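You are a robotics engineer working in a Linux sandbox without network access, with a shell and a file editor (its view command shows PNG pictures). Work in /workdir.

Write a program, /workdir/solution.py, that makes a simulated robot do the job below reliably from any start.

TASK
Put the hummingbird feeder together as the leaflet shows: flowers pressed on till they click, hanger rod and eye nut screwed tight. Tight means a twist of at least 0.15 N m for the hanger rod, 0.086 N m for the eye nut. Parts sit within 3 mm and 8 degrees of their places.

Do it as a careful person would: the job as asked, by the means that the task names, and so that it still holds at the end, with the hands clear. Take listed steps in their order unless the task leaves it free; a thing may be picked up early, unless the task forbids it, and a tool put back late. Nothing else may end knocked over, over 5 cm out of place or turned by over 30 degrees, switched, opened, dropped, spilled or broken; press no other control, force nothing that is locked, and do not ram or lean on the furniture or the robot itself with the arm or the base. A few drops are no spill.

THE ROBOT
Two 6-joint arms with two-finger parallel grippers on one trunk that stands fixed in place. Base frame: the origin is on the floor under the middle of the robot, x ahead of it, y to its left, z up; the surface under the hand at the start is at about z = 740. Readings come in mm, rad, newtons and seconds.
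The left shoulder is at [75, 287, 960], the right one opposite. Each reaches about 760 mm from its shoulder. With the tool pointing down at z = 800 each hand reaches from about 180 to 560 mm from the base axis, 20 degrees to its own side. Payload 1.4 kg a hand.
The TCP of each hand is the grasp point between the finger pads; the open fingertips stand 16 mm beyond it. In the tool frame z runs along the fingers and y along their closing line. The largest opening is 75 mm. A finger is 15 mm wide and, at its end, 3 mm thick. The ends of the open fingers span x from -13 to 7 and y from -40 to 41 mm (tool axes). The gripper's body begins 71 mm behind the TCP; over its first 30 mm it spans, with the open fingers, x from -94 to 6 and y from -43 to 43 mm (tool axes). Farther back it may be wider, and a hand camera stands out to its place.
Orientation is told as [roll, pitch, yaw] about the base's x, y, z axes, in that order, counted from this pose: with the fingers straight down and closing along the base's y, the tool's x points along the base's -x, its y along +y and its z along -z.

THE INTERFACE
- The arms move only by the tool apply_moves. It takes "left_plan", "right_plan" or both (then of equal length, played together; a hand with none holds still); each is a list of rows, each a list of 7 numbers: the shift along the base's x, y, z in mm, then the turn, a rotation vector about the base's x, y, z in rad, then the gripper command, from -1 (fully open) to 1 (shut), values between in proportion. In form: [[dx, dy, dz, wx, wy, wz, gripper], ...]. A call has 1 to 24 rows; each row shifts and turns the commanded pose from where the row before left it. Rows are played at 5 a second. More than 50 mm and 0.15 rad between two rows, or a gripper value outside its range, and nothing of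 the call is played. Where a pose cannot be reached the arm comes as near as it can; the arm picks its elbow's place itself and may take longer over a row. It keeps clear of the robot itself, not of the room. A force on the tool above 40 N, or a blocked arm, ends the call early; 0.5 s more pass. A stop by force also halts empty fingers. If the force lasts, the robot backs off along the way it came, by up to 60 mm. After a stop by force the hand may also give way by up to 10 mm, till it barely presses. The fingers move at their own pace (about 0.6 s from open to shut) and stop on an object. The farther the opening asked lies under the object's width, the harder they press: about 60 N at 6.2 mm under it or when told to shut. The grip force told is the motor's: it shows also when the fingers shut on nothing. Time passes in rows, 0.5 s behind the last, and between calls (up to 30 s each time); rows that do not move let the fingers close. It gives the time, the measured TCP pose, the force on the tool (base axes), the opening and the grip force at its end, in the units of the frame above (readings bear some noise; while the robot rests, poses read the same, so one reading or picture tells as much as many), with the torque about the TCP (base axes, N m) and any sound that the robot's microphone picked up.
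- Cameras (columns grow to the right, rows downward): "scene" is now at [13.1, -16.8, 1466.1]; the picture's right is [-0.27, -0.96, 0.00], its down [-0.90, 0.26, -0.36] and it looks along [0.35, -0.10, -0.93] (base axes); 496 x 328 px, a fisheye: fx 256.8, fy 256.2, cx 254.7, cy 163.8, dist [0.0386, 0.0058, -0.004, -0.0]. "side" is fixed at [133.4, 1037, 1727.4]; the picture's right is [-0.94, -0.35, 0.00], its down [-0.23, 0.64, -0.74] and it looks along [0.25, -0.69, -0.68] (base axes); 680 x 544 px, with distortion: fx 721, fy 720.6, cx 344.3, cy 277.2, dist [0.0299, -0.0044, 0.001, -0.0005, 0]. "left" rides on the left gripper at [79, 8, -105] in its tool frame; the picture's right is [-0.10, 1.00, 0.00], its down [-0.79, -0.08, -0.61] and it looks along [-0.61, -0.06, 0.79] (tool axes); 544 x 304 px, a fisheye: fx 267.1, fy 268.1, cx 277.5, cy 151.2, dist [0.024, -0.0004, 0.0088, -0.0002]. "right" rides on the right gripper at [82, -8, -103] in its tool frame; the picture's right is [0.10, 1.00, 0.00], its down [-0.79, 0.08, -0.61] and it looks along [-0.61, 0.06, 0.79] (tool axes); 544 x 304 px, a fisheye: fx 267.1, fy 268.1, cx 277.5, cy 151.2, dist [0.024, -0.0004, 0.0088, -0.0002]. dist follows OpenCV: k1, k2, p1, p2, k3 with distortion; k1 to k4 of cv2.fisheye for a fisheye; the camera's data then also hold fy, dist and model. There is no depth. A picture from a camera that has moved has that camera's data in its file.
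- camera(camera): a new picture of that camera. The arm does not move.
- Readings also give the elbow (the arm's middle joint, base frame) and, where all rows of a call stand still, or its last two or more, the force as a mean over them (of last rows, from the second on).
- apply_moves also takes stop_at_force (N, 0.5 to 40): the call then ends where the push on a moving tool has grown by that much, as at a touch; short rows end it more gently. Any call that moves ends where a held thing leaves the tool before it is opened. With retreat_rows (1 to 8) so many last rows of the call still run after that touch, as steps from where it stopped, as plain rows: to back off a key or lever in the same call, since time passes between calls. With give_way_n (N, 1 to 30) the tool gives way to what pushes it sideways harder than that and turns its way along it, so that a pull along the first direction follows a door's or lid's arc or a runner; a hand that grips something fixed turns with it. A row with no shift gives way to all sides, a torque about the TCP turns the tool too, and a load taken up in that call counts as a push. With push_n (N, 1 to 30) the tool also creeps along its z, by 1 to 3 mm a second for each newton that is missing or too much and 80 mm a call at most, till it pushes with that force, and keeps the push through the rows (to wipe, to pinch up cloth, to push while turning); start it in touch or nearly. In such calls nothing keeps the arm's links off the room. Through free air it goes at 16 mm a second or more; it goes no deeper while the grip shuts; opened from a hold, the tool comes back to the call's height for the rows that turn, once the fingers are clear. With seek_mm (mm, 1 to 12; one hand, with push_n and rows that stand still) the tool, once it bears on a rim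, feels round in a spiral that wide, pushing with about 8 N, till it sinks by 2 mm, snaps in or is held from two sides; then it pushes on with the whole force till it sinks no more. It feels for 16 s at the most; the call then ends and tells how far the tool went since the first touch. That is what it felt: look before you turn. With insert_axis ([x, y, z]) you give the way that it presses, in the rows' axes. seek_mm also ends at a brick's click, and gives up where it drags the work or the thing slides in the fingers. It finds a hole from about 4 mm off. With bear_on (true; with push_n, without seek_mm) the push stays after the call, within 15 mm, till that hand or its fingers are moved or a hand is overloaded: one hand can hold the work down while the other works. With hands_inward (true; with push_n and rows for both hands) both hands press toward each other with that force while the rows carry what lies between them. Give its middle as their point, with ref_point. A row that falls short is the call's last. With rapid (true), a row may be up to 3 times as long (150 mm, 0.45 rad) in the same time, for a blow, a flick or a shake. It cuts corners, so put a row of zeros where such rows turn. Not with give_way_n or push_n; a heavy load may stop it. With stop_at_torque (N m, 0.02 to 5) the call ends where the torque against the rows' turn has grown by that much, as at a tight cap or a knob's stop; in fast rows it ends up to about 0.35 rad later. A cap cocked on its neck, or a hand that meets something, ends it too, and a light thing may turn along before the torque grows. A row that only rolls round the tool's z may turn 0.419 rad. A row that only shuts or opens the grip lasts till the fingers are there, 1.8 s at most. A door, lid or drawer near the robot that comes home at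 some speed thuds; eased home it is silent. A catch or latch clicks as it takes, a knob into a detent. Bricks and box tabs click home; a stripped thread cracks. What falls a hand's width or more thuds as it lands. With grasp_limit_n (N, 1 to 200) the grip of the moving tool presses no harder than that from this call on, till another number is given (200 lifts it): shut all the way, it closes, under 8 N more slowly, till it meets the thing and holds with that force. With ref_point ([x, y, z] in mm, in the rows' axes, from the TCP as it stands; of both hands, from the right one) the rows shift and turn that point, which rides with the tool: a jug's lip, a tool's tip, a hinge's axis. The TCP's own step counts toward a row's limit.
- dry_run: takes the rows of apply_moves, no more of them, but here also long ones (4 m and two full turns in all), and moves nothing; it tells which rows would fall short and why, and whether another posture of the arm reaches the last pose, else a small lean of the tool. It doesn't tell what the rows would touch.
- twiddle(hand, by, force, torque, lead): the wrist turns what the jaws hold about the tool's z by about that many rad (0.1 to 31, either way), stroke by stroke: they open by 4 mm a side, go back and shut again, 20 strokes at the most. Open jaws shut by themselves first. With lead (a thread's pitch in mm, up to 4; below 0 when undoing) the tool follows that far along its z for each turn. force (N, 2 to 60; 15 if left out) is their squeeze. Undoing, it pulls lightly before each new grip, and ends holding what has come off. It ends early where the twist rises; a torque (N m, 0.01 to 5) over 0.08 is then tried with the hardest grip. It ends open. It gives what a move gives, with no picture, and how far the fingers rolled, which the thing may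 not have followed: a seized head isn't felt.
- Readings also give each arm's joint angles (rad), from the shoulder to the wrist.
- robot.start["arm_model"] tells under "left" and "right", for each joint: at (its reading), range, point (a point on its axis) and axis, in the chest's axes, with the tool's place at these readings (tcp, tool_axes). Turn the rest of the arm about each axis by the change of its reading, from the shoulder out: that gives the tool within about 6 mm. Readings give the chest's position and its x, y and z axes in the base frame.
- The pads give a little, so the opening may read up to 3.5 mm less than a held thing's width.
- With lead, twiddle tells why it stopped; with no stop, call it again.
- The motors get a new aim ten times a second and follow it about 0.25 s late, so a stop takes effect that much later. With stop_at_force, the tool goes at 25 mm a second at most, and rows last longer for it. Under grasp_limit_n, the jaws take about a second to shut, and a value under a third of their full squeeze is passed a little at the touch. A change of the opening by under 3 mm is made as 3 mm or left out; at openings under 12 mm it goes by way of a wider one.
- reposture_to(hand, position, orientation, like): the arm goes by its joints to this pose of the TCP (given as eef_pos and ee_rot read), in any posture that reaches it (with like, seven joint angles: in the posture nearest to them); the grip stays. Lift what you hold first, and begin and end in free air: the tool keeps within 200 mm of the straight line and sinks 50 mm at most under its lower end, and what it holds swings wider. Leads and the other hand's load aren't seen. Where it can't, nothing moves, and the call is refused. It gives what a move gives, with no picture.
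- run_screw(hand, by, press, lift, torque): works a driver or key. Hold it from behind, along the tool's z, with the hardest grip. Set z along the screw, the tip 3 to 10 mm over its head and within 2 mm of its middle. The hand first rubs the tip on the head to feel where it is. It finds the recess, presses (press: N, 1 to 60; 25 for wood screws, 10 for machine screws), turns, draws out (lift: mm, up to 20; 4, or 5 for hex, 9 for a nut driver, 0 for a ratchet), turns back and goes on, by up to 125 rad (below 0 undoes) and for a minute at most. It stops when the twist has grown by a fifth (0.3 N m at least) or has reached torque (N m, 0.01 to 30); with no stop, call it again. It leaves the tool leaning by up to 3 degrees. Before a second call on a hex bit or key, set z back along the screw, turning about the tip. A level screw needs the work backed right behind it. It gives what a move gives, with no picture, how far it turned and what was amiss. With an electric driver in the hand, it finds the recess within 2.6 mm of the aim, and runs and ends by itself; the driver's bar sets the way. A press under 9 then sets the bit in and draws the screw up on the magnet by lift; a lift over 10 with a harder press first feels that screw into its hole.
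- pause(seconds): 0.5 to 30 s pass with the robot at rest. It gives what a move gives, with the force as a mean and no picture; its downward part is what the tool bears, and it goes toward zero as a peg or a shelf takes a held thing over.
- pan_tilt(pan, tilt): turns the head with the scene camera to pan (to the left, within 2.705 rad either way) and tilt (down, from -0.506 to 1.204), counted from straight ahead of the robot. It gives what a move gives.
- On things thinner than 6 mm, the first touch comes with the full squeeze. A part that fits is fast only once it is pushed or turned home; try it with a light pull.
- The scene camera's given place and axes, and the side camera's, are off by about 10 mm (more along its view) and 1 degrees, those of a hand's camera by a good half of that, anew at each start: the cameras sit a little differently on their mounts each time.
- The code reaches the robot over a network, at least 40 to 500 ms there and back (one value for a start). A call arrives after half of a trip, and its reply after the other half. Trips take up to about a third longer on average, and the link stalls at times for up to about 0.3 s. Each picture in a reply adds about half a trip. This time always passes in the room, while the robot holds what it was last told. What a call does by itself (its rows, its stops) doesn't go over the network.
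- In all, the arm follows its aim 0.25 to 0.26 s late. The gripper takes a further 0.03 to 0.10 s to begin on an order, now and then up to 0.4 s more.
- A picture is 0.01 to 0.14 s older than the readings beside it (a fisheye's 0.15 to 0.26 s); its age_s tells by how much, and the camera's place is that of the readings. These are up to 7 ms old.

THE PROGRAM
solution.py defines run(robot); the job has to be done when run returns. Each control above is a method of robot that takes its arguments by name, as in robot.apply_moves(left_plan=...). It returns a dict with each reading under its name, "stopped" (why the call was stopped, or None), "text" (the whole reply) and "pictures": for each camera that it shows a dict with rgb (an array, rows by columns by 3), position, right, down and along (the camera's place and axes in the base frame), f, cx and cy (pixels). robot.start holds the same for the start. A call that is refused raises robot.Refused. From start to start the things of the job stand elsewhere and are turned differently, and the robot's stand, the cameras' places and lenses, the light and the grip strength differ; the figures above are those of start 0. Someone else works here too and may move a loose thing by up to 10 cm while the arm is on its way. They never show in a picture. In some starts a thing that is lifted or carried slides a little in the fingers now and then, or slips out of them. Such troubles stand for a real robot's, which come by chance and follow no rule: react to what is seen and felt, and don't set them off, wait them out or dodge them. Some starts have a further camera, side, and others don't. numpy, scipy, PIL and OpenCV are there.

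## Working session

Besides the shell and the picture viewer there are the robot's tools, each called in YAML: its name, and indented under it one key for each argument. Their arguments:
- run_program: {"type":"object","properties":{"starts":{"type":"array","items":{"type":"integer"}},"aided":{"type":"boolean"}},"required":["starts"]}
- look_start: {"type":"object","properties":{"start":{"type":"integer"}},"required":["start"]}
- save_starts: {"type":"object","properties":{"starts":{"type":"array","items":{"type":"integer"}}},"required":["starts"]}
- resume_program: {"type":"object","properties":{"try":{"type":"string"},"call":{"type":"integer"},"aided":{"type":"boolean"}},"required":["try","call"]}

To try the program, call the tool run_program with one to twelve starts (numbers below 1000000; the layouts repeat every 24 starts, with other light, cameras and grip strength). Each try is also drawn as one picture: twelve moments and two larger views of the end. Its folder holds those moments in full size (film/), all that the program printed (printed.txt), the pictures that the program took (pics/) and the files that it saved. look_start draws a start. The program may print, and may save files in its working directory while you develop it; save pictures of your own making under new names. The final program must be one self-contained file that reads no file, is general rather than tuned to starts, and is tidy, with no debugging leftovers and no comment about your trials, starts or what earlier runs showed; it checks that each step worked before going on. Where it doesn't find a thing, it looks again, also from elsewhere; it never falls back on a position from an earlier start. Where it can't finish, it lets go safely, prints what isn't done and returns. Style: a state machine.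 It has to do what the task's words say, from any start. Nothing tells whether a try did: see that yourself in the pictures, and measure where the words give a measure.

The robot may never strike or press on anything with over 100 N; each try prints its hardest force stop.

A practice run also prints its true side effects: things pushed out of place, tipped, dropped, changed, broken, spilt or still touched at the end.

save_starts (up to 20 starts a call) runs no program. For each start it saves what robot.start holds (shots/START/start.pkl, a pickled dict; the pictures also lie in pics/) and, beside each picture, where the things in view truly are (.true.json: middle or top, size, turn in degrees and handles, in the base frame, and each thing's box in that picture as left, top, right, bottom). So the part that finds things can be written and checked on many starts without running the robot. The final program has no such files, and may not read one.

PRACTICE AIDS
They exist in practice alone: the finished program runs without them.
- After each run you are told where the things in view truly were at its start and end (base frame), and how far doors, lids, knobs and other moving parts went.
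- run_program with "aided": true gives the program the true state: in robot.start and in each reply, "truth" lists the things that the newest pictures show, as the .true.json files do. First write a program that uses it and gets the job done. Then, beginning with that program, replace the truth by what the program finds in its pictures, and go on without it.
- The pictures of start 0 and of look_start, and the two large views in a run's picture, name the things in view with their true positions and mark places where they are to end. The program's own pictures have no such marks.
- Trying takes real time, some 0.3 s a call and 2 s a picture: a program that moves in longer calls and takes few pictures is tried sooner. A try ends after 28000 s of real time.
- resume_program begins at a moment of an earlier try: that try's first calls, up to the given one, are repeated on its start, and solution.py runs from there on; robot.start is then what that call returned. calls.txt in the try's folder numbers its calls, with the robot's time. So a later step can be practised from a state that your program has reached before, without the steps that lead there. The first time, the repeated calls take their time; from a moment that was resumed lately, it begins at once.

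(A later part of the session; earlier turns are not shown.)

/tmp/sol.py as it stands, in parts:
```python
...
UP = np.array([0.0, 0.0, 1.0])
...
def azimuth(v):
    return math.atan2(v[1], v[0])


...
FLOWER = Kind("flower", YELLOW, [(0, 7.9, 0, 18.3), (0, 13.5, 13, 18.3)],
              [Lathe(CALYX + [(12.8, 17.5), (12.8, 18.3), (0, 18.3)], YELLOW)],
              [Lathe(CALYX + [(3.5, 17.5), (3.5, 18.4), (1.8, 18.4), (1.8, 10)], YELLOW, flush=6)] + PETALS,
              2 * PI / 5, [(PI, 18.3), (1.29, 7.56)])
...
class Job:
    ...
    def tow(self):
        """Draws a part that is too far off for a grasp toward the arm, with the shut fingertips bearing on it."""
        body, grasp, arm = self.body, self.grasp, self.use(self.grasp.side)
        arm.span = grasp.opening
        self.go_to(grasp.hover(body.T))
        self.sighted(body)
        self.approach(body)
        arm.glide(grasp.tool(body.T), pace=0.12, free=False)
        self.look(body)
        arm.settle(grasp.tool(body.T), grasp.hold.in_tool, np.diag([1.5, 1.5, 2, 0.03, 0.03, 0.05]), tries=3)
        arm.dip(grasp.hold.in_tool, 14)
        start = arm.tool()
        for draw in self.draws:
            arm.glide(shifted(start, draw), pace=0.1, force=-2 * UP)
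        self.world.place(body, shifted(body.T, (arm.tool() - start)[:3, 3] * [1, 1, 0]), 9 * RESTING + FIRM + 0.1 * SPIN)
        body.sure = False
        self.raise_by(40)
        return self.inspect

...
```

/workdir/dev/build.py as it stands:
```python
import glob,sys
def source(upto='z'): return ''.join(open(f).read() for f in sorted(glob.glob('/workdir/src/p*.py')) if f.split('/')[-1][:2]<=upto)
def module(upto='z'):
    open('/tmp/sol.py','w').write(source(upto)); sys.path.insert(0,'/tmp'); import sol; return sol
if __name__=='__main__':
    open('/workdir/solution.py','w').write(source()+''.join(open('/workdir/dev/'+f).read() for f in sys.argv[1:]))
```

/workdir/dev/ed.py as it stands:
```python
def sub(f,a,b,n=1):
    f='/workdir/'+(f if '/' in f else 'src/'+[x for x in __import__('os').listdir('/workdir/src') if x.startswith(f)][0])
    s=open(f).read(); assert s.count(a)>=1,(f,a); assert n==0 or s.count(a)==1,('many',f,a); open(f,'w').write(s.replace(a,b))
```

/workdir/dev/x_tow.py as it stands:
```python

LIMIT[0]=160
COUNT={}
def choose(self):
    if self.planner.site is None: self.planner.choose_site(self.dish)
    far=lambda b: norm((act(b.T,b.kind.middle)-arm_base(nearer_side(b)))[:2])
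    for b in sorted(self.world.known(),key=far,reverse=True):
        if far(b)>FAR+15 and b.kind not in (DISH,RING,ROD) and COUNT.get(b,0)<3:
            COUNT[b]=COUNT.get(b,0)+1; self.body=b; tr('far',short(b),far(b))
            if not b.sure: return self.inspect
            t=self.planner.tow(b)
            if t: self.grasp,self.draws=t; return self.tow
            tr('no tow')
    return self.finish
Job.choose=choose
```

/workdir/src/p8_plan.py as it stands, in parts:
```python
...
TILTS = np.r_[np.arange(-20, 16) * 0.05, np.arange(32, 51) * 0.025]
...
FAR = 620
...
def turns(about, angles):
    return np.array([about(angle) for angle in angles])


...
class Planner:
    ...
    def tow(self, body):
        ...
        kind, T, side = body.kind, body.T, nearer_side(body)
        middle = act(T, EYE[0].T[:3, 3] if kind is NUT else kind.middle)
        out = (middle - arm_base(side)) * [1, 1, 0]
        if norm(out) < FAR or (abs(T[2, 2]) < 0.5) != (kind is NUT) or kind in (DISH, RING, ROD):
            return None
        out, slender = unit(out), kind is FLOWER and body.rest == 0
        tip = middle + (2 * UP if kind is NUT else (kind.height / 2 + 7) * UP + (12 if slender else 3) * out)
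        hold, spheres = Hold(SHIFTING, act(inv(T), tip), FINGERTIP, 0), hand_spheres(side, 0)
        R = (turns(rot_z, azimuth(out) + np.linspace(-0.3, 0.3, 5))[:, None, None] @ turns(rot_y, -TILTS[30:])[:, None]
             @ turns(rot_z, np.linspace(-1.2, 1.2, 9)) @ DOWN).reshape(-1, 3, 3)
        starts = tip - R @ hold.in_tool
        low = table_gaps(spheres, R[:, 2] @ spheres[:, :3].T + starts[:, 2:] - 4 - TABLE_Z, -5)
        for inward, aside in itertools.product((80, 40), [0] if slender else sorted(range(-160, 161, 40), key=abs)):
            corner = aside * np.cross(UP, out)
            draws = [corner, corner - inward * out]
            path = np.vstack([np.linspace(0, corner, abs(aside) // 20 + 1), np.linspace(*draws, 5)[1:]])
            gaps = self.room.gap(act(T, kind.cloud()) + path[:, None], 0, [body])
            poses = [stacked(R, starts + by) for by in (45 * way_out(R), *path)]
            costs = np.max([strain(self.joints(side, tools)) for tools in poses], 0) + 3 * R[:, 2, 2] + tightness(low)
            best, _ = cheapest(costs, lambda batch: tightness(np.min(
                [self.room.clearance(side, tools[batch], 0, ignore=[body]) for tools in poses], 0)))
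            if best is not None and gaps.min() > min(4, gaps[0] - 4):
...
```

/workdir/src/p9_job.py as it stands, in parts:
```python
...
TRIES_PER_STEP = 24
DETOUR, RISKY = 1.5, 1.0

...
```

View /workdir/runs/030_start93/film.png

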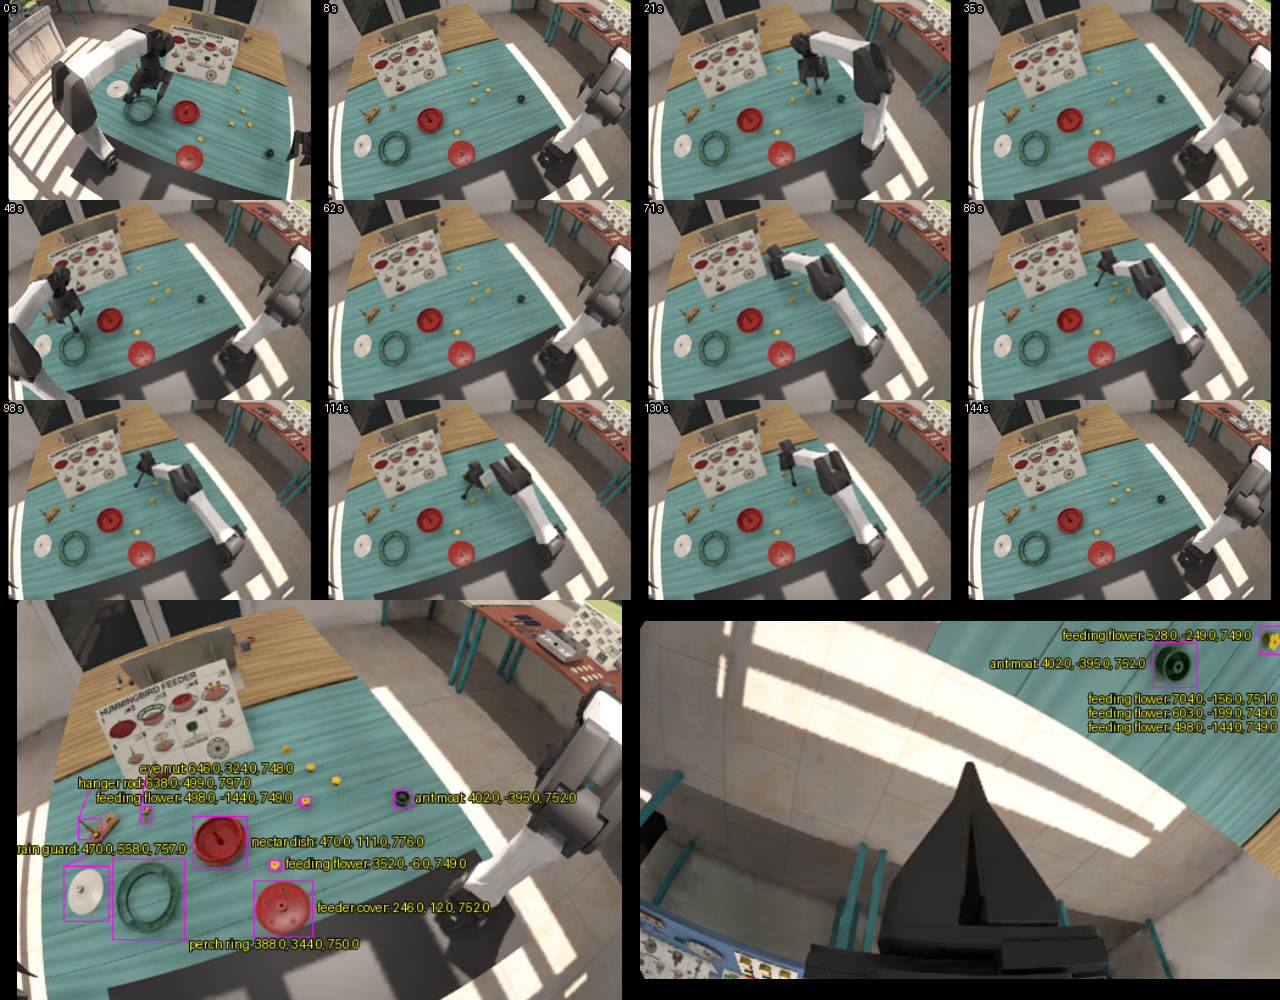

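```bash
cd /workdir && python - <<'EOF'
import sys; sys.path.insert(0,'/workdir/dev')
from ed import sub
sub('p8','''        R = (turns(rot_z, azimuth(out) + np.linspace(-0.3, 0.3, 5))[:, None, None] @ turns(rot_y, -TILTS[30:])[:, None]
''','''        tilts = TILTS[TILTS > (1.02 if slender else 0.6)]
        R = (turns(rot_z, azimuth(out) + np.linspace(-0.3, 0.3, 5))[:, None, None] @ turns(rot_y, -tilts)[:, None]
''')
sub('p8','''        for inward, aside in itertools.product((80, 40), [0] if slender else sorted(range(-160, 161, 40), key=abs)):
''','''        ways = [(45, 0)] if slender else itertools.product((80, 40), sorted(range(-160, 161, 40), key=abs))
        for inward, aside in ways:
''')
sub('p9','pace=0.1, force=-2 * UP)\n        self.world.place','pace=0.1, force=-3 * UP)\n        self.world.place')
sub('dev/x_tow.py','far(b)>FAR+15','far(b)>(694 if b.kind is FLOWER else 660)')
EOF
python dev/build.py trace.py x_tow.py
```

```text
(no output)
```

run_program:
  starts: [21,93,45,69,117,141,165,189]

```text
start 21: the program ran to its end; ended at 115 s after 54 calls; force stops 0; side effects: none; picture: runs/031_start21/film.png
truly, at the start (base frame, mm): nectar dish middle [470.0, 110.0, 776.0], turned -94.0 degrees; perch ring middle [388.0, 344.0, 750.0], turned -93.0 degrees; feeder cover middle [246.0, 12.0, 752.0], turned -3.0 degrees; rain guard middle [470.0, 558.0, 757.0], turned 116.0 degrees; ant moat middle [402.0, -395.0, 752.0], turned 26.0 degrees; feeding flower middle [762.0, -144.0, 749.0], turned -28.0 degrees; feeding flower middle [352.0, -6.0, 749.0], turned 51.0 degrees; feeding flower middle [603.0, -199.0, 749.0], turned -27.0 degrees; feeding flower middle [528.0, -249.0, 749.0], turned -161.0 degrees; feeding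 flower middle [498.0, -144.0, 749.0], turned -64.0 degrees; hanger rod middle [638.0, 499.0, 797.0], turned -54.0 degrees; eye nut middle [647.0, 324.0, 748.0], turned -134.0 degrees
truly, at the end (base frame, mm): nectar dish middle [470.0, 110.0, 776.0], turned -94.0 degrees; perch ring middle [388.0, 344.0, 750.0], turned -93.0 degrees; feeder cover middle [246.0, 12.0, 752.0], turned -3.0 degrees; rain guard middle [470.0, 558.0, 757.0], turned 116.0 degrees; ant moat middle [402.0, -395.0, 752.0], turned 26.0 degrees; feeding flower middle [727.0, -150.0, 749.0], turned -27.0 degrees; feeding flower middle [352.0, -6.0, 749.0], turned 51.0 degrees; feeding flower middle [603.0, -199.0, 749.0], turned -27.0 degrees; feeding flower middle [528.0, -249.0, 749.0], turned -161.0 degrees; feeding flower middle [498.0, -144.0, 749.0], turned -64.0 degrees; hanger rod middle [638.0, 499.0, 797.0], turned -54.0 degrees; eye nut middle [647.0, 324.0, 748.0], turned -134.0 degrees
Not done: dish, perch ring, cover, flower, flower, flower, flower, flower, hanger rod, rain guard, ant moat, eye nut.
real 102s cpu 6s

start 93: the program ran to its end; ended at 123 s after 54 calls; force stops 0; side effects: none; picture: runs/031_start93/film.png
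truly, at the start (base frame, mm): nectar dish middle [470.0, 111.0, 776.0], turned -94.0 degrees; perch ring middle [388.0, 344.0, 750.0], turned -93.0 degrees; feeder cover middle [246.0, 12.0, 752.0], turned -3.0 degrees; rain guard middle [470.0, 558.0, 757.0], turned 116.0 degrees; ant moat middle [402.0, -395.0, 752.0], turned 26.0 degrees; feeding flower middle [762.0, -144.0, 749.0], turned -28.0 degrees; feeding flower middle [352.0, -6.0, 749.0], turned 51.0 degrees; feeding flower middle [603.0, -199.0, 749.0], turned -27.0 degrees; feeding flower middle [528.0, -249.0, 749.0], turned -161.0 degrees; feeding flower middle [498.0, -144.0, 749.0], turned -64.0 degrees; hanger rod middle [638.0, 499.0, 797.0], turned -54.0 degrees; eye nut middle [646.0, 324.0, 748.0], turned -134.0 degrees
truly, at the end (base frame, mm): nectar dish middle [470.0, 111.0, 776.0], turned -94.0 degrees; perch ring middle [388.0, 344.0, 750.0], turned -93.0 degrees; feeder cover middle [246.0, 12.0, 752.0], turned -3.0 degrees; rain guard middle [470.0, 558.0, 757.0], turned 116.0 degrees; ant moat middle [402.0, -395.0, 752.0], turned 26.0 degrees; feeding flower middle [726.0, -153.0, 749.0], turned -25.0 degrees; feeding flower middle [352.0, -6.0, 749.0], turned 51.0 degrees; feeding flower middle [603.0, -199.0, 749.0], turned -27.0 degrees; feeding flower middle [528.0, -249.0, 749.0], turned -161.0 degrees; feeding flower middle [498.0, -144.0, 749.0], turned -64.0 degrees; hanger rod middle [638.0, 499.0, 797.0], turned -54.0 degrees; eye nut middle [646.0, 324.0, 748.0], turned -134.0 degrees
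Not done: dish, perch ring, cover, flower, flower, flower, flower, flower, hanger rod, rain guard, ant moat, eye nut.
real 103s cpu 6s

start 45: the program ran to its end; ended at 131 s after 54 calls; force stops 0; side effects: none; picture: runs/031_start45/film.png
truly, at the start (base frame, mm): nectar dish middle [470.0, 111.0, 776.0], turned -94.0 degrees; perch ring middle [388.0, 344.0, 750.0], turned -93.0 degrees; feeder cover middle [246.0, 12.0, 752.0], turned -3.0 degrees; rain guard middle [470.0, 558.0, 757.0], turned 116.0 degrees; ant moat middle [402.0, -395.0, 752.0], turned 26.0 degrees; feeding flower middle [762.0, -144.0, 749.0], turned -28.0 degrees; feeding flower middle [352.0, -6.0, 749.0], turned 51.0 degrees; feeding flower middle [603.0, -199.0, 749.0], turned -27.0 degrees; feeding flower middle [528.0, -249.0, 749.0], turned -161.0 degrees; feeding flower middle [498.0, -144.0, 749.0], turned -64.0 degrees; hanger rod middle [638.0, 499.0, 797.0], turned -54.0 degrees; eye nut middle [646.0, 324.0, 748.0], turned -134.0 degrees; drilled block middle [656.0, 475.0, 746.0], turned -54.0 degrees
truly, at the end (base frame, mm): nectar dish middle [470.0, 111.0, 776.0], turned -94.0 degrees; perch ring middle [388.0, 344.0, 750.0], turned -93.0 degrees; feeder cover middle [246.0, 12.0, 752.0], turned -3.0 degrees; rain guard middle [470.0, 558.0, 757.0], turned 116.0 degrees; ant moat middle [402.0, -395.0, 752.0], turned 26.0 degrees; feeding flower middle [727.0, -153.0, 749.0], turned -29.0 degrees; feeding flower middle [352.0, -6.0, 749.0], turned 51.0 degrees; feeding flower middle [603.0, -199.0, 749.0], turned -27.0 degrees; feeding flower middle [528.0, -249.0, 749.0], turned -161.0 degrees; feeding flower middle [498.0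, -144.0, 749.0], turned -64.0 degrees; hanger rod middle [638.0, 499.0, 797.0], turned -54.0 degrees; eye nut middle [646.0, 324.0, 748.0], turned -134.0 degrees
Not done: dish, perch ring, cover, flower, flower, flower, flower, flower, hanger rod, rain guard, ant moat, eye nut.
real 104s cpu 5s

start 69: the program ran to its end; ended at 138 s after 54 calls; force stops 0; side effects: none; picture: runs/031_start69/film.png
truly, at the start (base frame, mm): nectar dish middle [470.0, 110.0, 776.0], turned -94.0 degrees; perch ring middle [388.0, 344.0, 750.0], turned -93.0 degrees; feeder cover middle [246.0, 12.0, 752.0], turned -3.0 degrees; rain guard middle [470.0, 558.0, 757.0], turned 116.0 degrees; ant moat middle [402.0, -395.0, 752.0], turned 26.0 degrees; feeding flower middle [762.0, -144.0, 749.0], turned -28.0 degrees; feeding flower middle [352.0, -6.0, 749.0], turned 51.0 degrees; feeding flower middle [603.0, -199.0, 749.0], turned -27.0 degrees; feeding flower middle [528.0, -249.0, 749.0], turned -161.0 degrees; feeding flower middle [498.0, -144.0, 749.0], turned -64.0 degrees; hanger rod middle [638.0, 499.0, 797.0], turned -54.0 degrees; eye nut middle [647.0, 324.0, 748.0], turned -134.0 degrees
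truly, at the end (base frame, mm): nectar dish middle [470.0, 110.0, 776.0], turned -94.0 degrees; perch ring middle [388.0, 344.0, 750.0], turned -93.0 degrees; feeder cover middle [246.0, 12.0, 752.0], turned -3.0 degrees; rain guard middle [470.0, 558.0, 757.0], turned 116.0 degrees; ant moat middle [402.0, -395.0, 752.0], turned 26.0 degrees; feeding flower middle [726.0, -151.0, 749.0], turned -26.0 degrees; feeding flower middle [352.0, -6.0, 749.0], turned 51.0 degrees; feeding flower middle [603.0, -199.0, 749.0], turned -27.0 degrees; feeding flower middle [528.0, -249.0, 749.0], turned -161.0 degrees; feeding flower middle [498.0, -144.0, 749.0], turned -64.0 degrees; hanger rod middle [638.0, 499.0, 797.0], turned -54.0 degrees; eye nut middle [647.0, 324.0, 748.0], turned -134.0 degrees
Not done: dish, perch ring, cover, flower, flower, flower, flower, flower, hanger rod, rain guard, ant moat, eye nut.
real 111s cpu 6s

start 117: the program ran to its end; ended at 116 s after 54 calls; force stops 0; side effects: none; picture: runs/031_start117/film.png
truly, at the start (base frame, mm): nectar dish middle [470.0, 111.0, 776.0], turned -94.0 degrees; perch ring middle [388.0, 344.0, 750.0], turned -93.0 degrees; feeder cover middle [246.0, 12.0, 752.0], turned -3.0 degrees; rain guard middle [470.0, 558.0, 757.0], turned 116.0 degrees; ant moat middle [402.0, -395.0, 752.0], turned 26.0 degrees; feeding flower middle [762.0, -144.0, 749.0], turned -28.0 degrees; feeding flower middle [352.0, -6.0, 749.0], turned 51.0 degrees; feeding flower middle [603.0, -199.0, 749.0], turned -27.0 degrees; feeding flower middle [528.0, -249.0, 749.0], turned -161.0 degrees; feeding flower middle [498.0, -144.0, 749.0], turned -64.0 degrees; hanger rod middle [638.0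, 499.0, 797.0], turned -54.0 degrees; eye nut middle [646.0, 324.0, 748.0], turned -134.0 degrees; drilled block middle [656.0, 475.0, 746.0], turned -54.0 degrees
truly, at the end (base frame, mm): nectar dish middle [470.0, 111.0, 776.0], turned -94.0 degrees; perch ring middle [388.0, 344.0, 750.0], turned -93.0 degrees; feeder cover middle [246.0, 12.0, 752.0], turned -3.0 degrees; rain guard middle [470.0, 558.0, 757.0], turned 116.0 degrees; ant moat middle [402.0, -395.0, 752.0], turned 26.0 degrees; feeding flower middle [725.0, -151.0, 749.0], turned -25.0 degrees; feeding flower middle [352.0, -6.0, 749.0], turned 51.0 degrees; feeding flower middle [603.0, -199.0, 749.0], turned -27.0 degrees; feeding flower middle [528.0, -249.0, 749.0], turned -161.0 degrees; feeding flower middle [498.0, -144.0, 749.0], turned -64.0 degrees; hanger rod middle [638.0, 499.0, 797.0], turned -54.0 degrees; eye nut middle [646.0, 324.0, 748.0], turned -134.0 degrees
Not done: dish, perch ring, cover, flower, flower, flower, flower, flower, hanger rod, rain guard, ant moat, eye nut.
real 97s cpu 6s

start 141: the program ran to its end; ended at 116 s after 55 calls; force stops 0; side effects: none; picture: runs/031_start141/film.png
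truly, at the start (base frame, mm): nectar dish middle [470.0, 110.0, 776.0], turned -94.0 degrees; perch ring middle [388.0, 344.0, 750.0], turned -93.0 degrees; feeder cover middle [246.0, 12.0, 752.0], turned -3.0 degrees; rain guard middle [470.0, 558.0, 757.0], turned 116.0 degrees; ant moat middle [402.0, -395.0, 752.0], turned 26.0 degrees; feeding flower middle [762.0, -144.0, 749.0], turned -28.0 degrees; feeding flower middle [352.0, -6.0, 749.0], turned 51.0 degrees; feeding flower middle [603.0, -199.0, 749.0], turned -27.0 degrees; feeding flower middle [528.0, -249.0, 749.0], turned -161.0 degrees; feeding flower middle [498.0, -144.0, 749.0], turned -64.0 degrees; hanger rod middle [638.0, 499.0, 797.0], turned -54.0 degrees; eye nut middle [647.0, 324.0, 748.0], turned -134.0 degrees
truly, at the end (base frame, mm): nectar dish middle [470.0, 110.0, 776.0], turned -94.0 degrees; perch ring middle [388.0, 344.0, 750.0], turned -93.0 degrees; feeder cover middle [246.0, 12.0, 752.0], turned -3.0 degrees; rain guard middle [470.0, 558.0, 757.0], turned 116.0 degrees; ant moat middle [402.0, -395.0, 752.0], turned 26.0 degrees; feeding flower middle [726.0, -152.0, 749.0], turned -26.0 degrees; feeding flower middle [352.0, -6.0, 749.0], turned 51.0 degrees; feeding flower middle [603.0, -199.0, 749.0], turned -27.0 degrees; feeding flower middle [528.0, -249.0, 749.0], turned -161.0 degrees; feeding flower middle [498.0, -144.0, 749.0], turned -64.0 degrees; hanger rod middle [638.0, 499.0, 797.0], turned -54.0 degrees; eye nut middle [647.0, 324.0, 748.0], turned -134.0 degrees
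Not done: dish, perch ring, cover, flower, flower, flower, flower, flower, hanger rod, rain guard, ant moat, eye nut.
real 103s cpu 6s

start 165: the program ran to its end; ended at 117 s after 57 calls; force stops 0; side effects: none; picture: runs/031_start165/film.png
truly, at the start (base frame, mm): nectar dish middle [470.0, 110.0, 776.0], turned -94.0 degrees; perch ring middle [388.0, 344.0, 750.0], turned -93.0 degrees; feeder cover middle [246.0, 12.0, 752.0], turned -3.0 degrees; rain guard middle [470.0, 558.0, 757.0], turned 116.0 degrees; ant moat middle [402.0, -395.0, 752.0], turned 26.0 degrees; feeding flower middle [762.0, -144.0, 749.0], turned -28.0 degrees; feeding flower middle [352.0, -6.0, 749.0], turned 51.0 degrees; feeding flower middle [603.0, -199.0, 749.0], turned -27.0 degrees; feeding flower middle [528.0, -249.0, 749.0], turned -161.0 degrees; feeding flower middle [498.0, -144.0, 749.0], turned -64.0 degrees; hanger rod middle [638.0, 499.0, 797.0], turned -54.0 degrees; eye nut middle [647.0, 324.0, 748.0], turned -134.0 degrees
truly, at the end (base frame, mm): nectar dish middle [470.0, 110.0, 776.0], turned -94.0 degrees; perch ring middle [388.0, 344.0, 750.0], turned -93.0 degrees; feeder cover middle [246.0, 12.0, 752.0], turned -3.0 degrees; rain guard middle [470.0, 558.0, 757.0], turned 116.0 degrees; ant moat middle [402.0, -395.0, 752.0], turned 26.0 degrees; feeding flower middle [725.0, -151.0, 749.0], turned -25.0 degrees; feeding flower middle [352.0, -6.0, 749.0], turned 51.0 degrees; feeding flower middle [603.0, -199.0, 749.0], turned -27.0 degrees; feeding flower middle [528.0, -249.0, 749.0], turned -161.0 degrees; feeding flower middle [498.0, -144.0, 749.0], turned -64.0 degrees; hanger rod middle [638.0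, 499.0, 797.0], turned -54.0 degrees; eye nut middle [647.0, 324.0, 748.0], turned -134.0 degrees
Not done: dish, perch ring, cover, flower, flower, flower, flower, flower, hanger rod, rain guard, ant moat, eye nut.
real 103s cpu 6s

start 189: the program ran to its end; ended at 126 s after 54 calls; force stops 0; side effects: none; picture: runs/031_start189/film.png
truly, at the start (base frame, mm): nectar dish middle [470.0, 111.0, 776.0], turned -94.0 degrees; perch ring middle [388.0, 344.0, 750.0], turned -93.0 degrees; feeder cover middle [246.0, 12.0, 752.0], turned -3.0 degrees; rain guard middle [470.0, 558.0, 757.0], turned 116.0 degrees; ant moat middle [402.0, -395.0, 752.0], turned 26.0 degrees; feeding flower middle [762.0, -144.0, 749.0], turned -28.0 degrees; feeding flower middle [352.0, -6.0, 749.0], turned 51.0 degrees; feeding flower middle [603.0, -199.0, 749.0], turned -27.0 degrees; feeding flower middle [528.0, -249.0, 749.0], turned -161.0 degrees; feeding flower middle [498.0, -144.0, 749.0], turned -64.0 degrees; hanger rod middle [638.0, 499.0, 797.0], turned -54.0 degrees; eye nut middle [646.0, 324.0, 748.0], turned -134.0 degrees; drilled block middle [656.0, 475.0, 746.0], turned -54.0 degrees
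truly, at the end (base frame, mm): nectar dish middle [470.0, 111.0, 776.0], turned -94.0 degrees; perch ring middle [388.0, 344.0, 750.0], turned -93.0 degrees; feeder cover middle [246.0, 12.0, 752.0], turned -3.0 degrees; rain guard middle [470.0, 558.0, 757.0], turned 116.0 degrees; ant moat middle [402.0, -395.0, 752.0], turned 26.0 degrees; feeding flower middle [726.0, -151.0, 749.0], turned -27.0 degrees; feeding flower middle [352.0, -6.0, 749.0], turned 51.0 degrees; feeding flower middle [603.0, -199.0, 749.0], turned -27.0 degrees; feeding flower middle [528.0, -249.0, 749.0], turned -161.0 degrees; feeding flower middle [498.0, -144.0, 749.0], turned -64.0 degrees; hanger rod middle [638.0, 499.0, 797.0], turned -54.0 degrees; eye nut middle [646.0, 324.0, 748.0], turned -134.0 degrees
Not done: dish, perch ring, cover, flower, flower, flower, flower, flower, hanger rod, rain guard, ant moat, eye nut.
real 105s cpu 6s
```

```bash
cd /workdir && sed -i 's/DETOUR, RISKY = 1.5, 1.0/DETOUR, RISKY = 1.5, 1.2/' src/p9_job.py && python dev/build.py trace.py && cp -r src bak/src_032 && python -c "import solution"
```

```text
(no output)
```

run_program:
  starts: [91,114,164,22,158,189,123,11,33,88,73,82]

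```text
start 91: the program ran to its end; ended at 1576 s after 750 calls; force stops 0; side effects: none; picture: runs/032_start91/film.png
truly, at the start (base frame, mm): nectar dish middle [418.0, -261.0, 776.0], turned -134.0 degrees; perch ring middle [543.0, -103.0, 750.0], turned -133.0 degrees; feeder cover middle [288.0, -362.0, 752.0], turned 51.0 degrees; rain guard middle [617.0, 110.0, 757.0], turned -50.0 degrees; ant moat middle [144.0, -607.0, 752.0], turned -116.0 degrees; feeding flower middle [224.0, -464.0, 749.0], turned -130.0 degrees; feeding flower middle [433.0, -420.0, 749.0], turned 116.0 degrees; feeding flower middle [244.0, -518.0, 749.0], turned 129.0 degrees; feeding flower middle [59.0, -636.0, 749.0], turned -28.0 degrees; feeding flower middle [427.0, -672.0, 749.0], turned -170.0 degrees; hanger rod middle [772.0, -153.0, 797.0], turned -118.0 degrees; eye nut middle [567.0, -324.0, 748.0], turned -126.0 degrees
truly, at the end (base frame, mm): nectar dish middle [332.0, 0.0, 776.0], turned -169.0 degrees; perch ring middle [333.0, -1.0, 774.0], turned 144.0 degrees; feeder cover middle [332.0, 0.0, 788.0], turned 39.0 degrees; rain guard middle [332.0, 0.0, 853.0], turned 157.0 degrees; ant moat middle [332.0, 0.0, 881.0], turned -54.0 degrees; feeding flower middle [330.0, 44.0, 794.0], turned -43.0 degrees; feeding flower middle [373.0, 16.0, 794.0], turned 66.0 degrees; feeding flower middle [290.0, 11.0, 794.0], turned 81.0 degrees; feeding flower middle [360.0, -34.0, 794.0], turned 94.0 degrees; feeding flower middle [309.0, -37.0, 794.0], turned 109.0 degrees; hanger rod middle [332.0, 0.0, 852.0], turned -53.0 degrees; eye nut middle [332.0, 0.0, 918.0], turned -62.0 degrees
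Trouble: the ant moat is not to be seen where it should be.
The feeder is put together.
real 2743s cpu 42s

start 114: the program ran to its end; ended at 563 s after 388 calls; force stops 0; side effects: none; picture: runs/032_start114/film.png
truly, at the start (base frame, mm): nectar dish middle [503.0, 57.0, 776.0], turned -86.0 degrees; perch ring middle [414.0, 283.0, 750.0], turned 166.0 degrees; feeder cover middle [418.0, -119.0, 752.0], turned -73.0 degrees; rain guard middle [597.0, 529.0, 757.0], turned -97.0 degrees; ant moat middle [773.0, -252.0, 752.0], turned 119.0 degrees; feeding flower middle [699.0, -391.0, 749.0], turned 147.0 degrees; feeding flower middle [415.0, -284.0, 749.0], turned -19.0 degrees; feeding flower middle [588.0, -128.0, 749.0], turned -132.0 degrees; feeding flower middle [528.0, -280.0, 749.0], turned 175.0 degrees; feeding flower middle [559.0, -362.0, 749.0], turned 91.0 degrees; hanger rod middle [697.0, 402.0, 797.0], turned -92.0 degrees; eye nut middle [579.0, 246.0, 748.0], turned 45.0 degrees
truly, at the end (base frame, mm): nectar dish middle [267.0, 54.0, 776.0], turned -90.0 degrees; perch ring middle [269.0, 54.0, 774.0], turned 134.0 degrees; feeder cover middle [267.0, 54.0, 788.0], turned -45.0 degrees; rain guard middle [597.0, 529.0, 757.0], turned -97.0 degrees; ant moat middle [773.0, -252.0, 752.0], turned 119.0 degrees; feeding flower middle [699.0, -391.0, 749.0], turned 147.0 degrees; feeding flower middle [415.0, -284.0, 749.0], turned -19.0 degrees; feeding flower middle [320.0, 108.0, 782.0], turned 18.0 degrees; feeding flower middle [528.0, -280.0, 749.0], turned 175.0 degrees; feeding flower middle [559.0, -362.0, 749.0], turned 91.0 degrees; hanger rod middle [697.0, 402.0, 797.0], turned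 -92.0 degrees; eye nut middle [579.0, 246.0, 748.0], turned 45.0 degrees
Trouble: the flower does not click.
Trouble: the flower does not click.
Trouble: the flower does not click.
Trouble: the flower does not click.
Trouble: the flower does not click.
Trouble: the flower does not click.
Trouble: the flower does not click.
Trouble: the flower does not click.
Trouble: the flower does not click.
Trouble: the flower does not click.
Trouble: the flower does not click.
Trouble: the fingers have not closed on the flower.
Not done: flower, flower, flower, flower, flower, hanger rod, rain guard, ant moat, eye nut.
real 1065s cpu 20s

start 164: the program ran to its end; ended at 1554 s after 818 calls; force stops 0; side effects: none; picture: runs/032_start164/film.png
truly, at the start (base frame, mm): nectar dish middle [573.0, -4.0, 776.0], turned -105.0 degrees; perch ring middle [504.0, 201.0, 750.0], turned -88.0 degrees; feeder cover middle [495.0, -199.0, 752.0], turned -101.0 degrees; rain guard middle [495.0, 417.0, 757.0], turned 25.0 degrees; ant moat middle [513.0, -379.0, 752.0], turned 130.0 degrees; feeding flower middle [646.0, -153.0, 749.0], turned -64.0 degrees; feeding flower middle [306.0, -225.0, 749.0], turned -68.0 degrees; feeding flower middle [530.0, -453.0, 749.0], turned 119.0 degrees; feeding flower middle [622.0, -430.0, 749.0], turned 165.0 degrees; feeding flower middle [346.0, 13.0, 749.0], turned 88.0 degrees; hanger rod middle [644.0, 415.0, 797.0], turned -84.0 degrees; eye nut middle [321.0, 150.0, 748.0], turned 19.0 degrees
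truly, at the end (base frame, mm): nectar dish middle [300.0, -10.0, 776.0], turned -164.0 degrees; perch ring middle [300.0, -9.0, 774.0], turned 159.0 degrees; feeder cover middle [300.0, -9.0, 788.0], turned -145.0 degrees; rain guard middle [300.0, -9.0, 853.0], turned -143.0 degrees; ant moat middle [300.0, -9.0, 881.0], turned 156.0 degrees; feeding flower middle [274.0, 27.0, 794.0], turned -94.0 degrees; feeding flower middle [341.0, -23.0, 794.0], turned 144.0 degrees; feeding flower middle [257.0, -22.0, 794.0], turned 15.0 degrees; feeding flower middle [299.0, -53.0, 794.0], turned -177.0 degrees; feeding flower middle [326.0, 26.0, 794.0], turned -32.0 degrees; hanger rod middle [300.0, -10.0, 852.0], turned -126.0 degrees; eye nut middle [300.0, -10.0, 918.0], turned -65.0 degrees
Trouble: the flower is not to be seen where it should be.
Trouble: the flower is not to be seen where it should be.
The feeder is put together.
real 2665s cpu 43s

start 22: the program ran to its end; ended at 1829 s after 1005 calls; force stops 0; side effects: none; picture: runs/032_start22/film.png
truly, at the start (base frame, mm): nectar dish middle [481.0, -128.0, 776.0], turned -176.0 degrees; perch ring middle [481.0, 185.0, 750.0], turned -82.0 degrees; feeder cover middle [502.0, -504.0, 752.0], turned -163.0 degrees; rain guard middle [561.0, 421.0, 757.0], turned -156.0 degrees; ant moat middle [419.0, -346.0, 752.0], turned -45.0 degrees; feeding flower middle [351.0, -158.0, 749.0], turned -23.0 degrees; feeding flower middle [559.0, -260.0, 749.0], turned 162.0 degrees; feeding flower middle [597.0, -113.0, 749.0], turned 37.0 degrees; feeding flower middle [247.0, -368.0, 749.0], turned 73.0 degrees; feeding flower middle [548.0, -324.0, 749.0], turned 105.0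 degrees; hanger rod middle [680.0, 212.0, 797.0], turned -93.0 degrees; eye nut middle [457.0, 21.0, 748.0], turned 137.0 degrees
truly, at the end (base frame, mm): nectar dish middle [298.0, 81.0, 776.0], turned 88.0 degrees; perch ring middle [298.0, 82.0, 774.0], turned 134.0 degrees; feeder cover middle [298.0, 81.0, 788.0], turned -163.0 degrees; rain guard middle [298.0, 82.0, 853.0], turned 19.0 degrees; ant moat middle [298.0, 81.0, 881.0], turned -135.0 degrees; feeding flower middle [333.0, 55.0, 794.0], turned -126.0 degrees; feeding flower middle [285.0, 123.0, 794.0], turned 152.0 degrees; feeding flower middle [334.0, 107.0, 794.0], turned -41.0 degrees; feeding flower middle [254.0, 82.0, 794.0], turned -62.0 degrees; feeding flower middle [284.0, 40.0, 794.0], turned 144.0 degrees; hanger rod middle [298.0, 81.0, 852.0], turned -116.0 degrees; eye nut middle [298.0, 81.0, 918.0], turned -171.0 degrees
Trouble: the flower is not to be seen where it should be.
Trouble: the flower is not to be seen where it should be.
Trouble: stopped in row 9 (left hand): the held thing left the tool; the commanded pose is now the measured one.
The feeder is put together.
real 3042s cpu 50s

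start 158: the program ran to its end; ended at 1650 s after 820 calls; force stops 0; side effects: none; picture: runs/032_start158/film.png
truly, at the start (base frame, mm): nectar dish middle [515.0, 120.0, 776.0], turned -89.0 degrees; perch ring middle [510.0, 305.0, 750.0], turned -90.0 degrees; feeder cover middle [344.0, -108.0, 752.0], turned 96.0 degrees; rain guard middle [378.0, 557.0, 757.0], turned 80.0 degrees; ant moat middle [567.0, -304.0, 752.0], turned 177.0 degrees; feeding flower middle [387.0, 110.0, 749.0], turned 122.0 degrees; feeding flower middle [575.0, -218.0, 749.0], turned 166.0 degrees; feeding flower middle [385.0, -220.0, 749.0], turned 18.0 degrees; feeding flower middle [635.0, -131.0, 749.0], turned 149.0 degrees; feeding flower middle [633.0, -60.0, 749.0], turned 173.0 degrees; hanger rod middle [634.0, 509.0, 797.0], turned -106.0 degrees; eye nut middle [326.0, 280.0, 748.0], turned 5.0 degrees
truly, at the end (base frame, mm): nectar dish middle [300.0, 91.0, 776.0], turned 166.0 degrees; perch ring middle [301.0, 92.0, 774.0], turned 171.0 degrees; feeder cover middle [300.0, 91.0, 788.0], turned -4.0 degrees; rain guard middle [300.0, 92.0, 853.0], turned -42.0 degrees; ant moat middle [300.0, 91.0, 881.0], turned -134.0 degrees; feeding flower middle [297.0, 47.0, 794.0], turned -38.0 degrees; feeding flower middle [257.0, 81.0, 794.0], turned -171.0 degrees; feeding flower middle [341.0, 75.0, 794.0], turned 108.0 degrees; feeding flower middle [276.0, 129.0, 794.0], turned 158.0 degrees; feeding flower middle [328.0, 125.0, 794.0], turned 91.0 degrees; hanger rod middle [300.0, 91.0, 852.0], turned -147.0 degrees; eye nut middle [300.0, 91.0, 918.0], turned 13.0 degrees
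Trouble: the flower is not to be seen where it should be.
The feeder is put together.
real 2743s cpu 46s

start 189: the program ran to its end; ended at 1781 s after 835 calls; force stops 0; side effects: none; picture: runs/032_start189/film.png
truly, at the start (base frame, mm): nectar dish middle [470.0, 111.0, 776.0], turned -94.0 degrees; perch ring middle [388.0, 344.0, 750.0], turned -93.0 degrees; feeder cover middle [246.0, 12.0, 752.0], turned -3.0 degrees; rain guard middle [470.0, 558.0, 757.0], turned 116.0 degrees; ant moat middle [402.0, -395.0, 752.0], turned 26.0 degrees; feeding flower middle [762.0, -144.0, 749.0], turned -28.0 degrees; feeding flower middle [352.0, -6.0, 749.0], turned 51.0 degrees; feeding flower middle [603.0, -199.0, 749.0], turned -27.0 degrees; feeding flower middle [528.0, -249.0, 749.0], turned -161.0 degrees; feeding flower middle [498.0, -144.0, 749.0], turned -64.0 degrees; hanger rod middle [638.0, 499.0, 797.0], turned -54.0 degrees; eye nut middle [646.0, 324.0, 748.0], turned -134.0 degrees; drilled block middle [656.0, 475.0, 746.0], turned -54.0 degrees
truly, at the end (base frame, mm): nectar dish middle [303.0, -8.0, 776.0], turned -161.0 degrees; perch ring middle [304.0, -7.0, 774.0], turned -154.0 degrees; feeder cover middle [303.0, -8.0, 788.0], turned -53.0 degrees; rain guard middle [303.0, -7.0, 853.0], turned -148.0 degrees; ant moat middle [303.0, -7.0, 881.0], turned 10.0 degrees; feeding flower middle [268.0, -34.0, 794.0], turned -82.0 degrees; feeding flower middle [317.0, -49.0, 794.0], turned 19.0 degrees; feeding flower middle [267.0, 18.0, 794.0], turned 11.0 degrees; feeding flower middle [316.0, 34.0, 794.0], turned -147.0 degrees; feeding flower middle [347.0, -7.0, 794.0], turned -13.0 degrees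; hanger rod middle [303.0, -8.0, 852.0], turned -62.0 degrees; eye nut middle [303.0, -8.0, 918.0], turned -174.0 degrees
Trouble: stopped in row 8 (left hand): the held thing left the tool; the commanded pose is now the measured one.
The feeder is put together.
real 2907s cpu 45s

start 123: the program ran to its end; ended at 1578 s after 783 calls; force stops 0; side effects: none; picture: runs/032_start123/film.png
truly, at the start (base frame, mm): nectar dish middle [435.0, -14.0, 776.0], turned 147.0 degrees; perch ring middle [457.0, 215.0, 750.0], turned -90.0 degrees; feeder cover middle [483.0, -263.0, 752.0], turned -159.0 degrees; rain guard middle [411.0, 457.0, 757.0], turned 66.0 degrees; ant moat middle [660.0, -163.0, 752.0], turned -50.0 degrees; feeding flower middle [366.0, -414.0, 749.0], turned 44.0 degrees; feeding flower middle [659.0, -296.0, 749.0], turned 67.0 degrees; feeding flower middle [678.0, -49.0, 749.0], turned 177.0 degrees; feeding flower middle [568.0, -398.0, 749.0], turned -103.0 degrees; feeding flower middle [304.0, -238.0, 749.0], turned 169.0 degrees; hanger rod middle [652.0, 367.0, 797.0], turned -60.0 degrees; eye nut middle [646.0, 53.0, 748.0], turned -70.0 degrees
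truly, at the end (base frame, mm): nectar dish middle [300.0, 0.0, 776.0], turned 85.0 degrees; perch ring middle [301.0, 0.0, 774.0], turned 173.0 degrees; feeder cover middle [299.0, 1.0, 788.0], turned 172.0 degrees; rain guard middle [299.0, 1.0, 853.0], turned -102.0 degrees; ant moat middle [300.0, 0.0, 881.0], turned -76.0 degrees; feeding flower middle [305.0, 44.0, 794.0], turned 58.0 degrees; feeding flower middle [260.0, 20.0, 794.0], turned 11.0 degrees; feeding flower middle [343.0, 9.0, 794.0], turned 80.0 degrees; feeding flower middle [269.0, -31.0, 794.0], turned -37.0 degrees; feeding flower middle [320.0, -38.0, 794.0], turned -180.0 degrees; hanger rod middle [300.0, 0.0, 852.0], turned -91.0 degrees; eye nut middle [300.0, 0.0, 918.0], turned -64.0 degrees
The feeder is put together.
real 2684s cpu 43s

start 11: the program ran to its end; ended at 1618 s after 817 calls; force stops 0; side effects: none; picture: runs/032_start11/film.png
truly, at the start (base frame, mm): nectar dish middle [404.0, -135.0, 776.0], turned 170.0 degrees; perch ring middle [560.0, 105.0, 750.0], turned -90.0 degrees; feeder cover middle [611.0, -91.0, 752.0], turned -72.0 degrees; rain guard middle [382.0, 325.0, 757.0], turned 122.0 degrees; ant moat middle [423.0, -544.0, 752.0], turned 86.0 degrees; feeding flower middle [553.0, -396.0, 749.0], turned -141.0 degrees; feeding flower middle [432.0, -294.0, 749.0], turned -26.0 degrees; feeding flower middle [705.0, -264.0, 749.0], turned -45.0 degrees; feeding flower middle [498.0, -433.0, 749.0], turned -35.0 degrees; feeding flower middle [598.0, -295.0, 749.0], turned 102.0 degrees; hanger rod middle [691.0, 295.0, 797.0], turned -88.0 degrees; eye nut middle [759.0, 246.0, 748.0], turned -162.0 degrees
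truly, at the end (base frame, mm): nectar dish middle [304.0, 4.0, 776.0], turned 120.0 degrees; perch ring middle [305.0, 4.0, 774.0], turned 98.0 degrees; feeder cover middle [303.0, 4.0, 788.0], turned -100.0 degrees; rain guard middle [303.0, 3.0, 853.0], turned -45.0 degrees; ant moat middle [304.0, 4.0, 881.0], turned -151.0 degrees; feeding flower middle [297.0, 47.0, 794.0], turned 150.0 degrees; feeding flower middle [334.0, -28.0, 794.0], turned 15.0 degrees; feeding flower middle [283.0, -35.0, 794.0], turned -76.0 degrees; feeding flower middle [260.0, 11.0, 794.0], turned -140.0 degrees; feeding flower middle [343.0, 23.0, 794.0], turned 50.0 degrees; hanger rod middle [304.0, 4.0, 852.0], turned -71.0 degrees; eye nut middle [304.0, 4.0, 918.0], turned -56.0 degrees
The feeder is put together.
real 2722s cpu 42s

start 33: the program ran to its end; ended at 1742 s after 855 calls; force stops 0; side effects: none; picture: runs/032_start33/film.png
truly, at the start (base frame, mm): nectar dish middle [539.0, 43.0, 776.0], turned -92.0 degrees; perch ring middle [518.0, 237.0, 750.0], turned -89.0 degrees; feeder cover middle [495.0, -143.0, 752.0], turned -99.0 degrees; rain guard middle [431.0, 480.0, 757.0], turned -36.0 degrees; ant moat middle [338.0, -287.0, 752.0], turned -31.0 degrees; feeding flower middle [292.0, -187.0, 749.0], turned 75.0 degrees; feeding flower middle [336.0, 6.0, 749.0], turned -144.0 degrees; feeding flower middle [660.0, -73.0, 749.0], turned -110.0 degrees; feeding flower middle [655.0, -259.0, 749.0], turned -50.0 degrees; feeding flower middle [477.0, -315.0, 749.0], turned 160.0 degrees; hanger rod middle [698.0, 384.0, 797.0], turned -79.0 degrees; eye nut middle [750.0, 310.0, 748.0], turned 155.0 degrees
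truly, at the end (base frame, mm): nectar dish middle [305.0, 3.0, 776.0], turned 158.0 degrees; perch ring middle [306.0, 3.0, 774.0], turned 149.0 degrees; feeder cover middle [305.0, 3.0, 788.0], turned -158.0 degrees; rain guard middle [305.0, 3.0, 853.0], turned 145.0 degrees; ant moat middle [305.0, 3.0, 881.0], turned -36.0 degrees; feeding flower middle [342.0, -20.0, 794.0], turned -71.0 degrees; feeding flower middle [338.0, 31.0, 794.0], turned 116.0 degrees; feeding flower middle [261.0, 0.0, 794.0], turned 147.0 degrees; feeding flower middle [294.0, -39.0, 794.0], turned -91.0 degrees; feeding flower middle [288.0, 44.0, 794.0], turned 161.0 degrees; hanger rod middle [305.0, 3.0, 852.0], turned -129.0 degrees; eye nut middle [305.0, 3.0, 918.0], turned 166.0 degrees
Trouble: the eye nut is not to be seen where it should be.
The feeder is put together.
real 2839s cpu 46s

start 88: the program ran to its end; ended at 1849 s after 918 calls; force stops 0; side effects: none; picture: runs/032_start88/film.png
truly, at the start (base frame, mm): nectar dish middle [589.0, 186.0, 776.0], turned -1.0 degrees; perch ring middle [367.0, 303.0, 750.0], turned 72.0 degrees; feeder cover middle [324.0, -290.0, 752.0], turned -93.0 degrees; rain guard middle [465.0, 568.0, 757.0], turned 91.0 degrees; ant moat middle [415.0, -129.0, 752.0], turned 63.0 degrees; feeding flower middle [568.0, -180.0, 749.0], turned -4.0 degrees; feeding flower middle [442.0, 23.0, 749.0], turned -43.0 degrees; feeding flower middle [589.0, -43.0, 749.0], turned -40.0 degrees; feeding flower middle [436.0, -283.0, 749.0], turned -141.0 degrees; feeding flower middle [500.0, -246.0, 749.0], turned 77.0 degrees; hanger rod middle [645.0, 362.0, 797.0], turned -59.0 degrees; eye nut middle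 [721.0, 505.0, 748.0], turned -160.0 degrees; drilled block middle [660.0, 336.0, 746.0], turned -59.0 degrees
truly, at the end (base frame, mm): nectar dish middle [293.0, 89.0, 776.0], turned 156.0 degrees; perch ring middle [295.0, 89.0, 774.0], turned -140.0 degrees; feeder cover middle [294.0, 89.0, 788.0], turned 105.0 degrees; rain guard middle [294.0, 89.0, 853.0], turned -20.0 degrees; ant moat middle [293.0, 89.0, 881.0], turned -98.0 degrees; feeding flower middle [337.0, 100.0, 794.0], turned 149.0 degrees; feeding flower middle [266.0, 55.0, 794.0], turned 135.0 degrees; feeding flower middle [318.0, 52.0, 794.0], turned 137.0 degrees; feeding flower middle [253.0, 105.0, 794.0], turned 104.0 degrees; feeding flower middle [297.0, 133.0, 794.0], turned -101.0 degrees; hanger rod middle [293.0, 89.0, 852.0], turned 170.0 degrees; eye nut middle [293.0, 89.0, 918.0], turned 140.0 degrees
Trouble: stopped in row 7 (right hand): the held thing left the tool; the commanded pose is now the measured one.
The feeder is put together.
real 3027s cpu 44s

start 73: the program ran to its end; ended at 1578 s after 837 calls; force stops 0; side effects: none; picture: runs/032_start73/film.png
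truly, at the start (base frame, mm): nectar dish middle [487.0, 57.0, 776.0], turned -96.0 degrees; perch ring middle [435.0, 281.0, 750.0], turned -110.0 degrees; feeder cover middle [301.0, 2.0, 752.0], turned 68.0 degrees; rain guard middle [389.0, 542.0, 757.0], turned 70.0 degrees; ant moat middle [665.0, 32.0, 752.0], turned 4.0 degrees; feeding flower middle [686.0, -98.0, 749.0], turned -149.0 degrees; feeding flower middle [563.0, -468.0, 749.0], turned -2.0 degrees; feeding flower middle [406.0, -196.0, 749.0], turned 28.0 degrees; feeding flower middle [568.0, -247.0, 749.0], turned 92.0 degrees; feeding flower middle [482.0, -131.0, 749.0], turned -115.0 degrees; hanger rod middle [606.0, 478.0, 797.0], turned -87.0 degrees; eye nut middle [652.0, 269.0, 748.0], turned 70.0 degrees
truly, at the end (base frame, mm): nectar dish middle [303.0, -6.0, 776.0], turned 147.0 degrees; perch ring middle [304.0, -6.0, 774.0], turned 120.0 degrees; feeder cover middle [303.0, -6.0, 788.0], turned 20.0 degrees; rain guard middle [303.0, -6.0, 853.0], turned -142.0 degrees; ant moat middle [302.0, -6.0, 881.0], turned -115.0 degrees; feeding flower middle [314.0, 36.0, 794.0], turned 179.0 degrees; feeding flower middle [266.0, 18.0, 794.0], turned -14.0 degrees; feeding flower middle [268.0, -33.0, 794.0], turned -40.0 degrees; feeding flower middle [347.0, -4.0, 794.0], turned 106.0 degrees; feeding flower middle [318.0, -47.0, 794.0], turned -127.0 degrees; hanger rod middle [303.0, -6.0, 852.0], turned -141.0 degrees; eye nut middle [303.0, -6.0, 918.0], turned 12.0 degrees
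Trouble: stopped in row 5 (left hand): the held thing left the tool; the commanded pose is now the measured one.
The feeder is put together.
real 2641s cpu 42s

start 82: the program ran to its end; ended at 1510 s after 782 calls; force stops 0; side effects: none; picture: runs/032_start82/film.png
truly, at the start (base frame, mm): nectar dish middle [420.0, 99.0, 776.0], turned -9.0 degrees; perch ring middle [534.0, 304.0, 750.0], turned -94.0 degrees; feeder cover middle [411.0, -78.0, 752.0], turned 95.0 degrees; rain guard middle [387.0, 523.0, 757.0], turned 171.0 degrees; ant moat middle [641.0, 72.0, 752.0], turned -92.0 degrees; feeding flower middle [503.0, -217.0, 749.0], turned -39.0 degrees; feeding flower middle [569.0, -84.0, 749.0], turned -160.0 degrees; feeding flower middle [479.0, -399.0, 749.0], turned -120.0 degrees; feeding flower middle [355.0, -205.0, 749.0], turned -8.0 degrees; feeding flower middle [518.0, -273.0, 749.0], turned -40.0 degrees; hanger rod middle [764.0, 404.0, 797.0], turned -97.0 degrees; eye nut middle [583.0, 468.0, 748.0], turned 122.0 degrees
truly, at the end (base frame, mm): nectar dish middle [296.0, 92.0, 776.0], turned -105.0 degrees; perch ring middle [297.0, 93.0, 774.0], turned 147.0 degrees; feeder cover middle [295.0, 92.0, 788.0], turned 16.0 degrees; rain guard middle [295.0, 92.0, 853.0], turned 51.0 degrees; ant moat middle [295.0, 92.0, 881.0], turned -158.0 degrees; feeding flower middle [310.0, 133.0, 794.0], turned -65.0 degrees; feeding flower middle [339.0, 90.0, 794.0], turned 84.0 degrees; feeding flower middle [259.0, 67.0, 794.0], turned -161.0 degrees; feeding flower middle [307.0, 50.0, 794.0], turned -11.0 degrees; feeding flower middle [261.0, 119.0, 794.0], turned -69.0 degrees; hanger rod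 middle [296.0, 92.0, 852.0], turned -127.0 degrees; eye nut middle [296.0, 92.0, 918.0], turned 10.0 degrees
Trouble: stopped in row 5 (left hand): the held thing left the tool; the commanded pose is now the measured one.
The feeder is put together.
real 2593s cpu 41s
```

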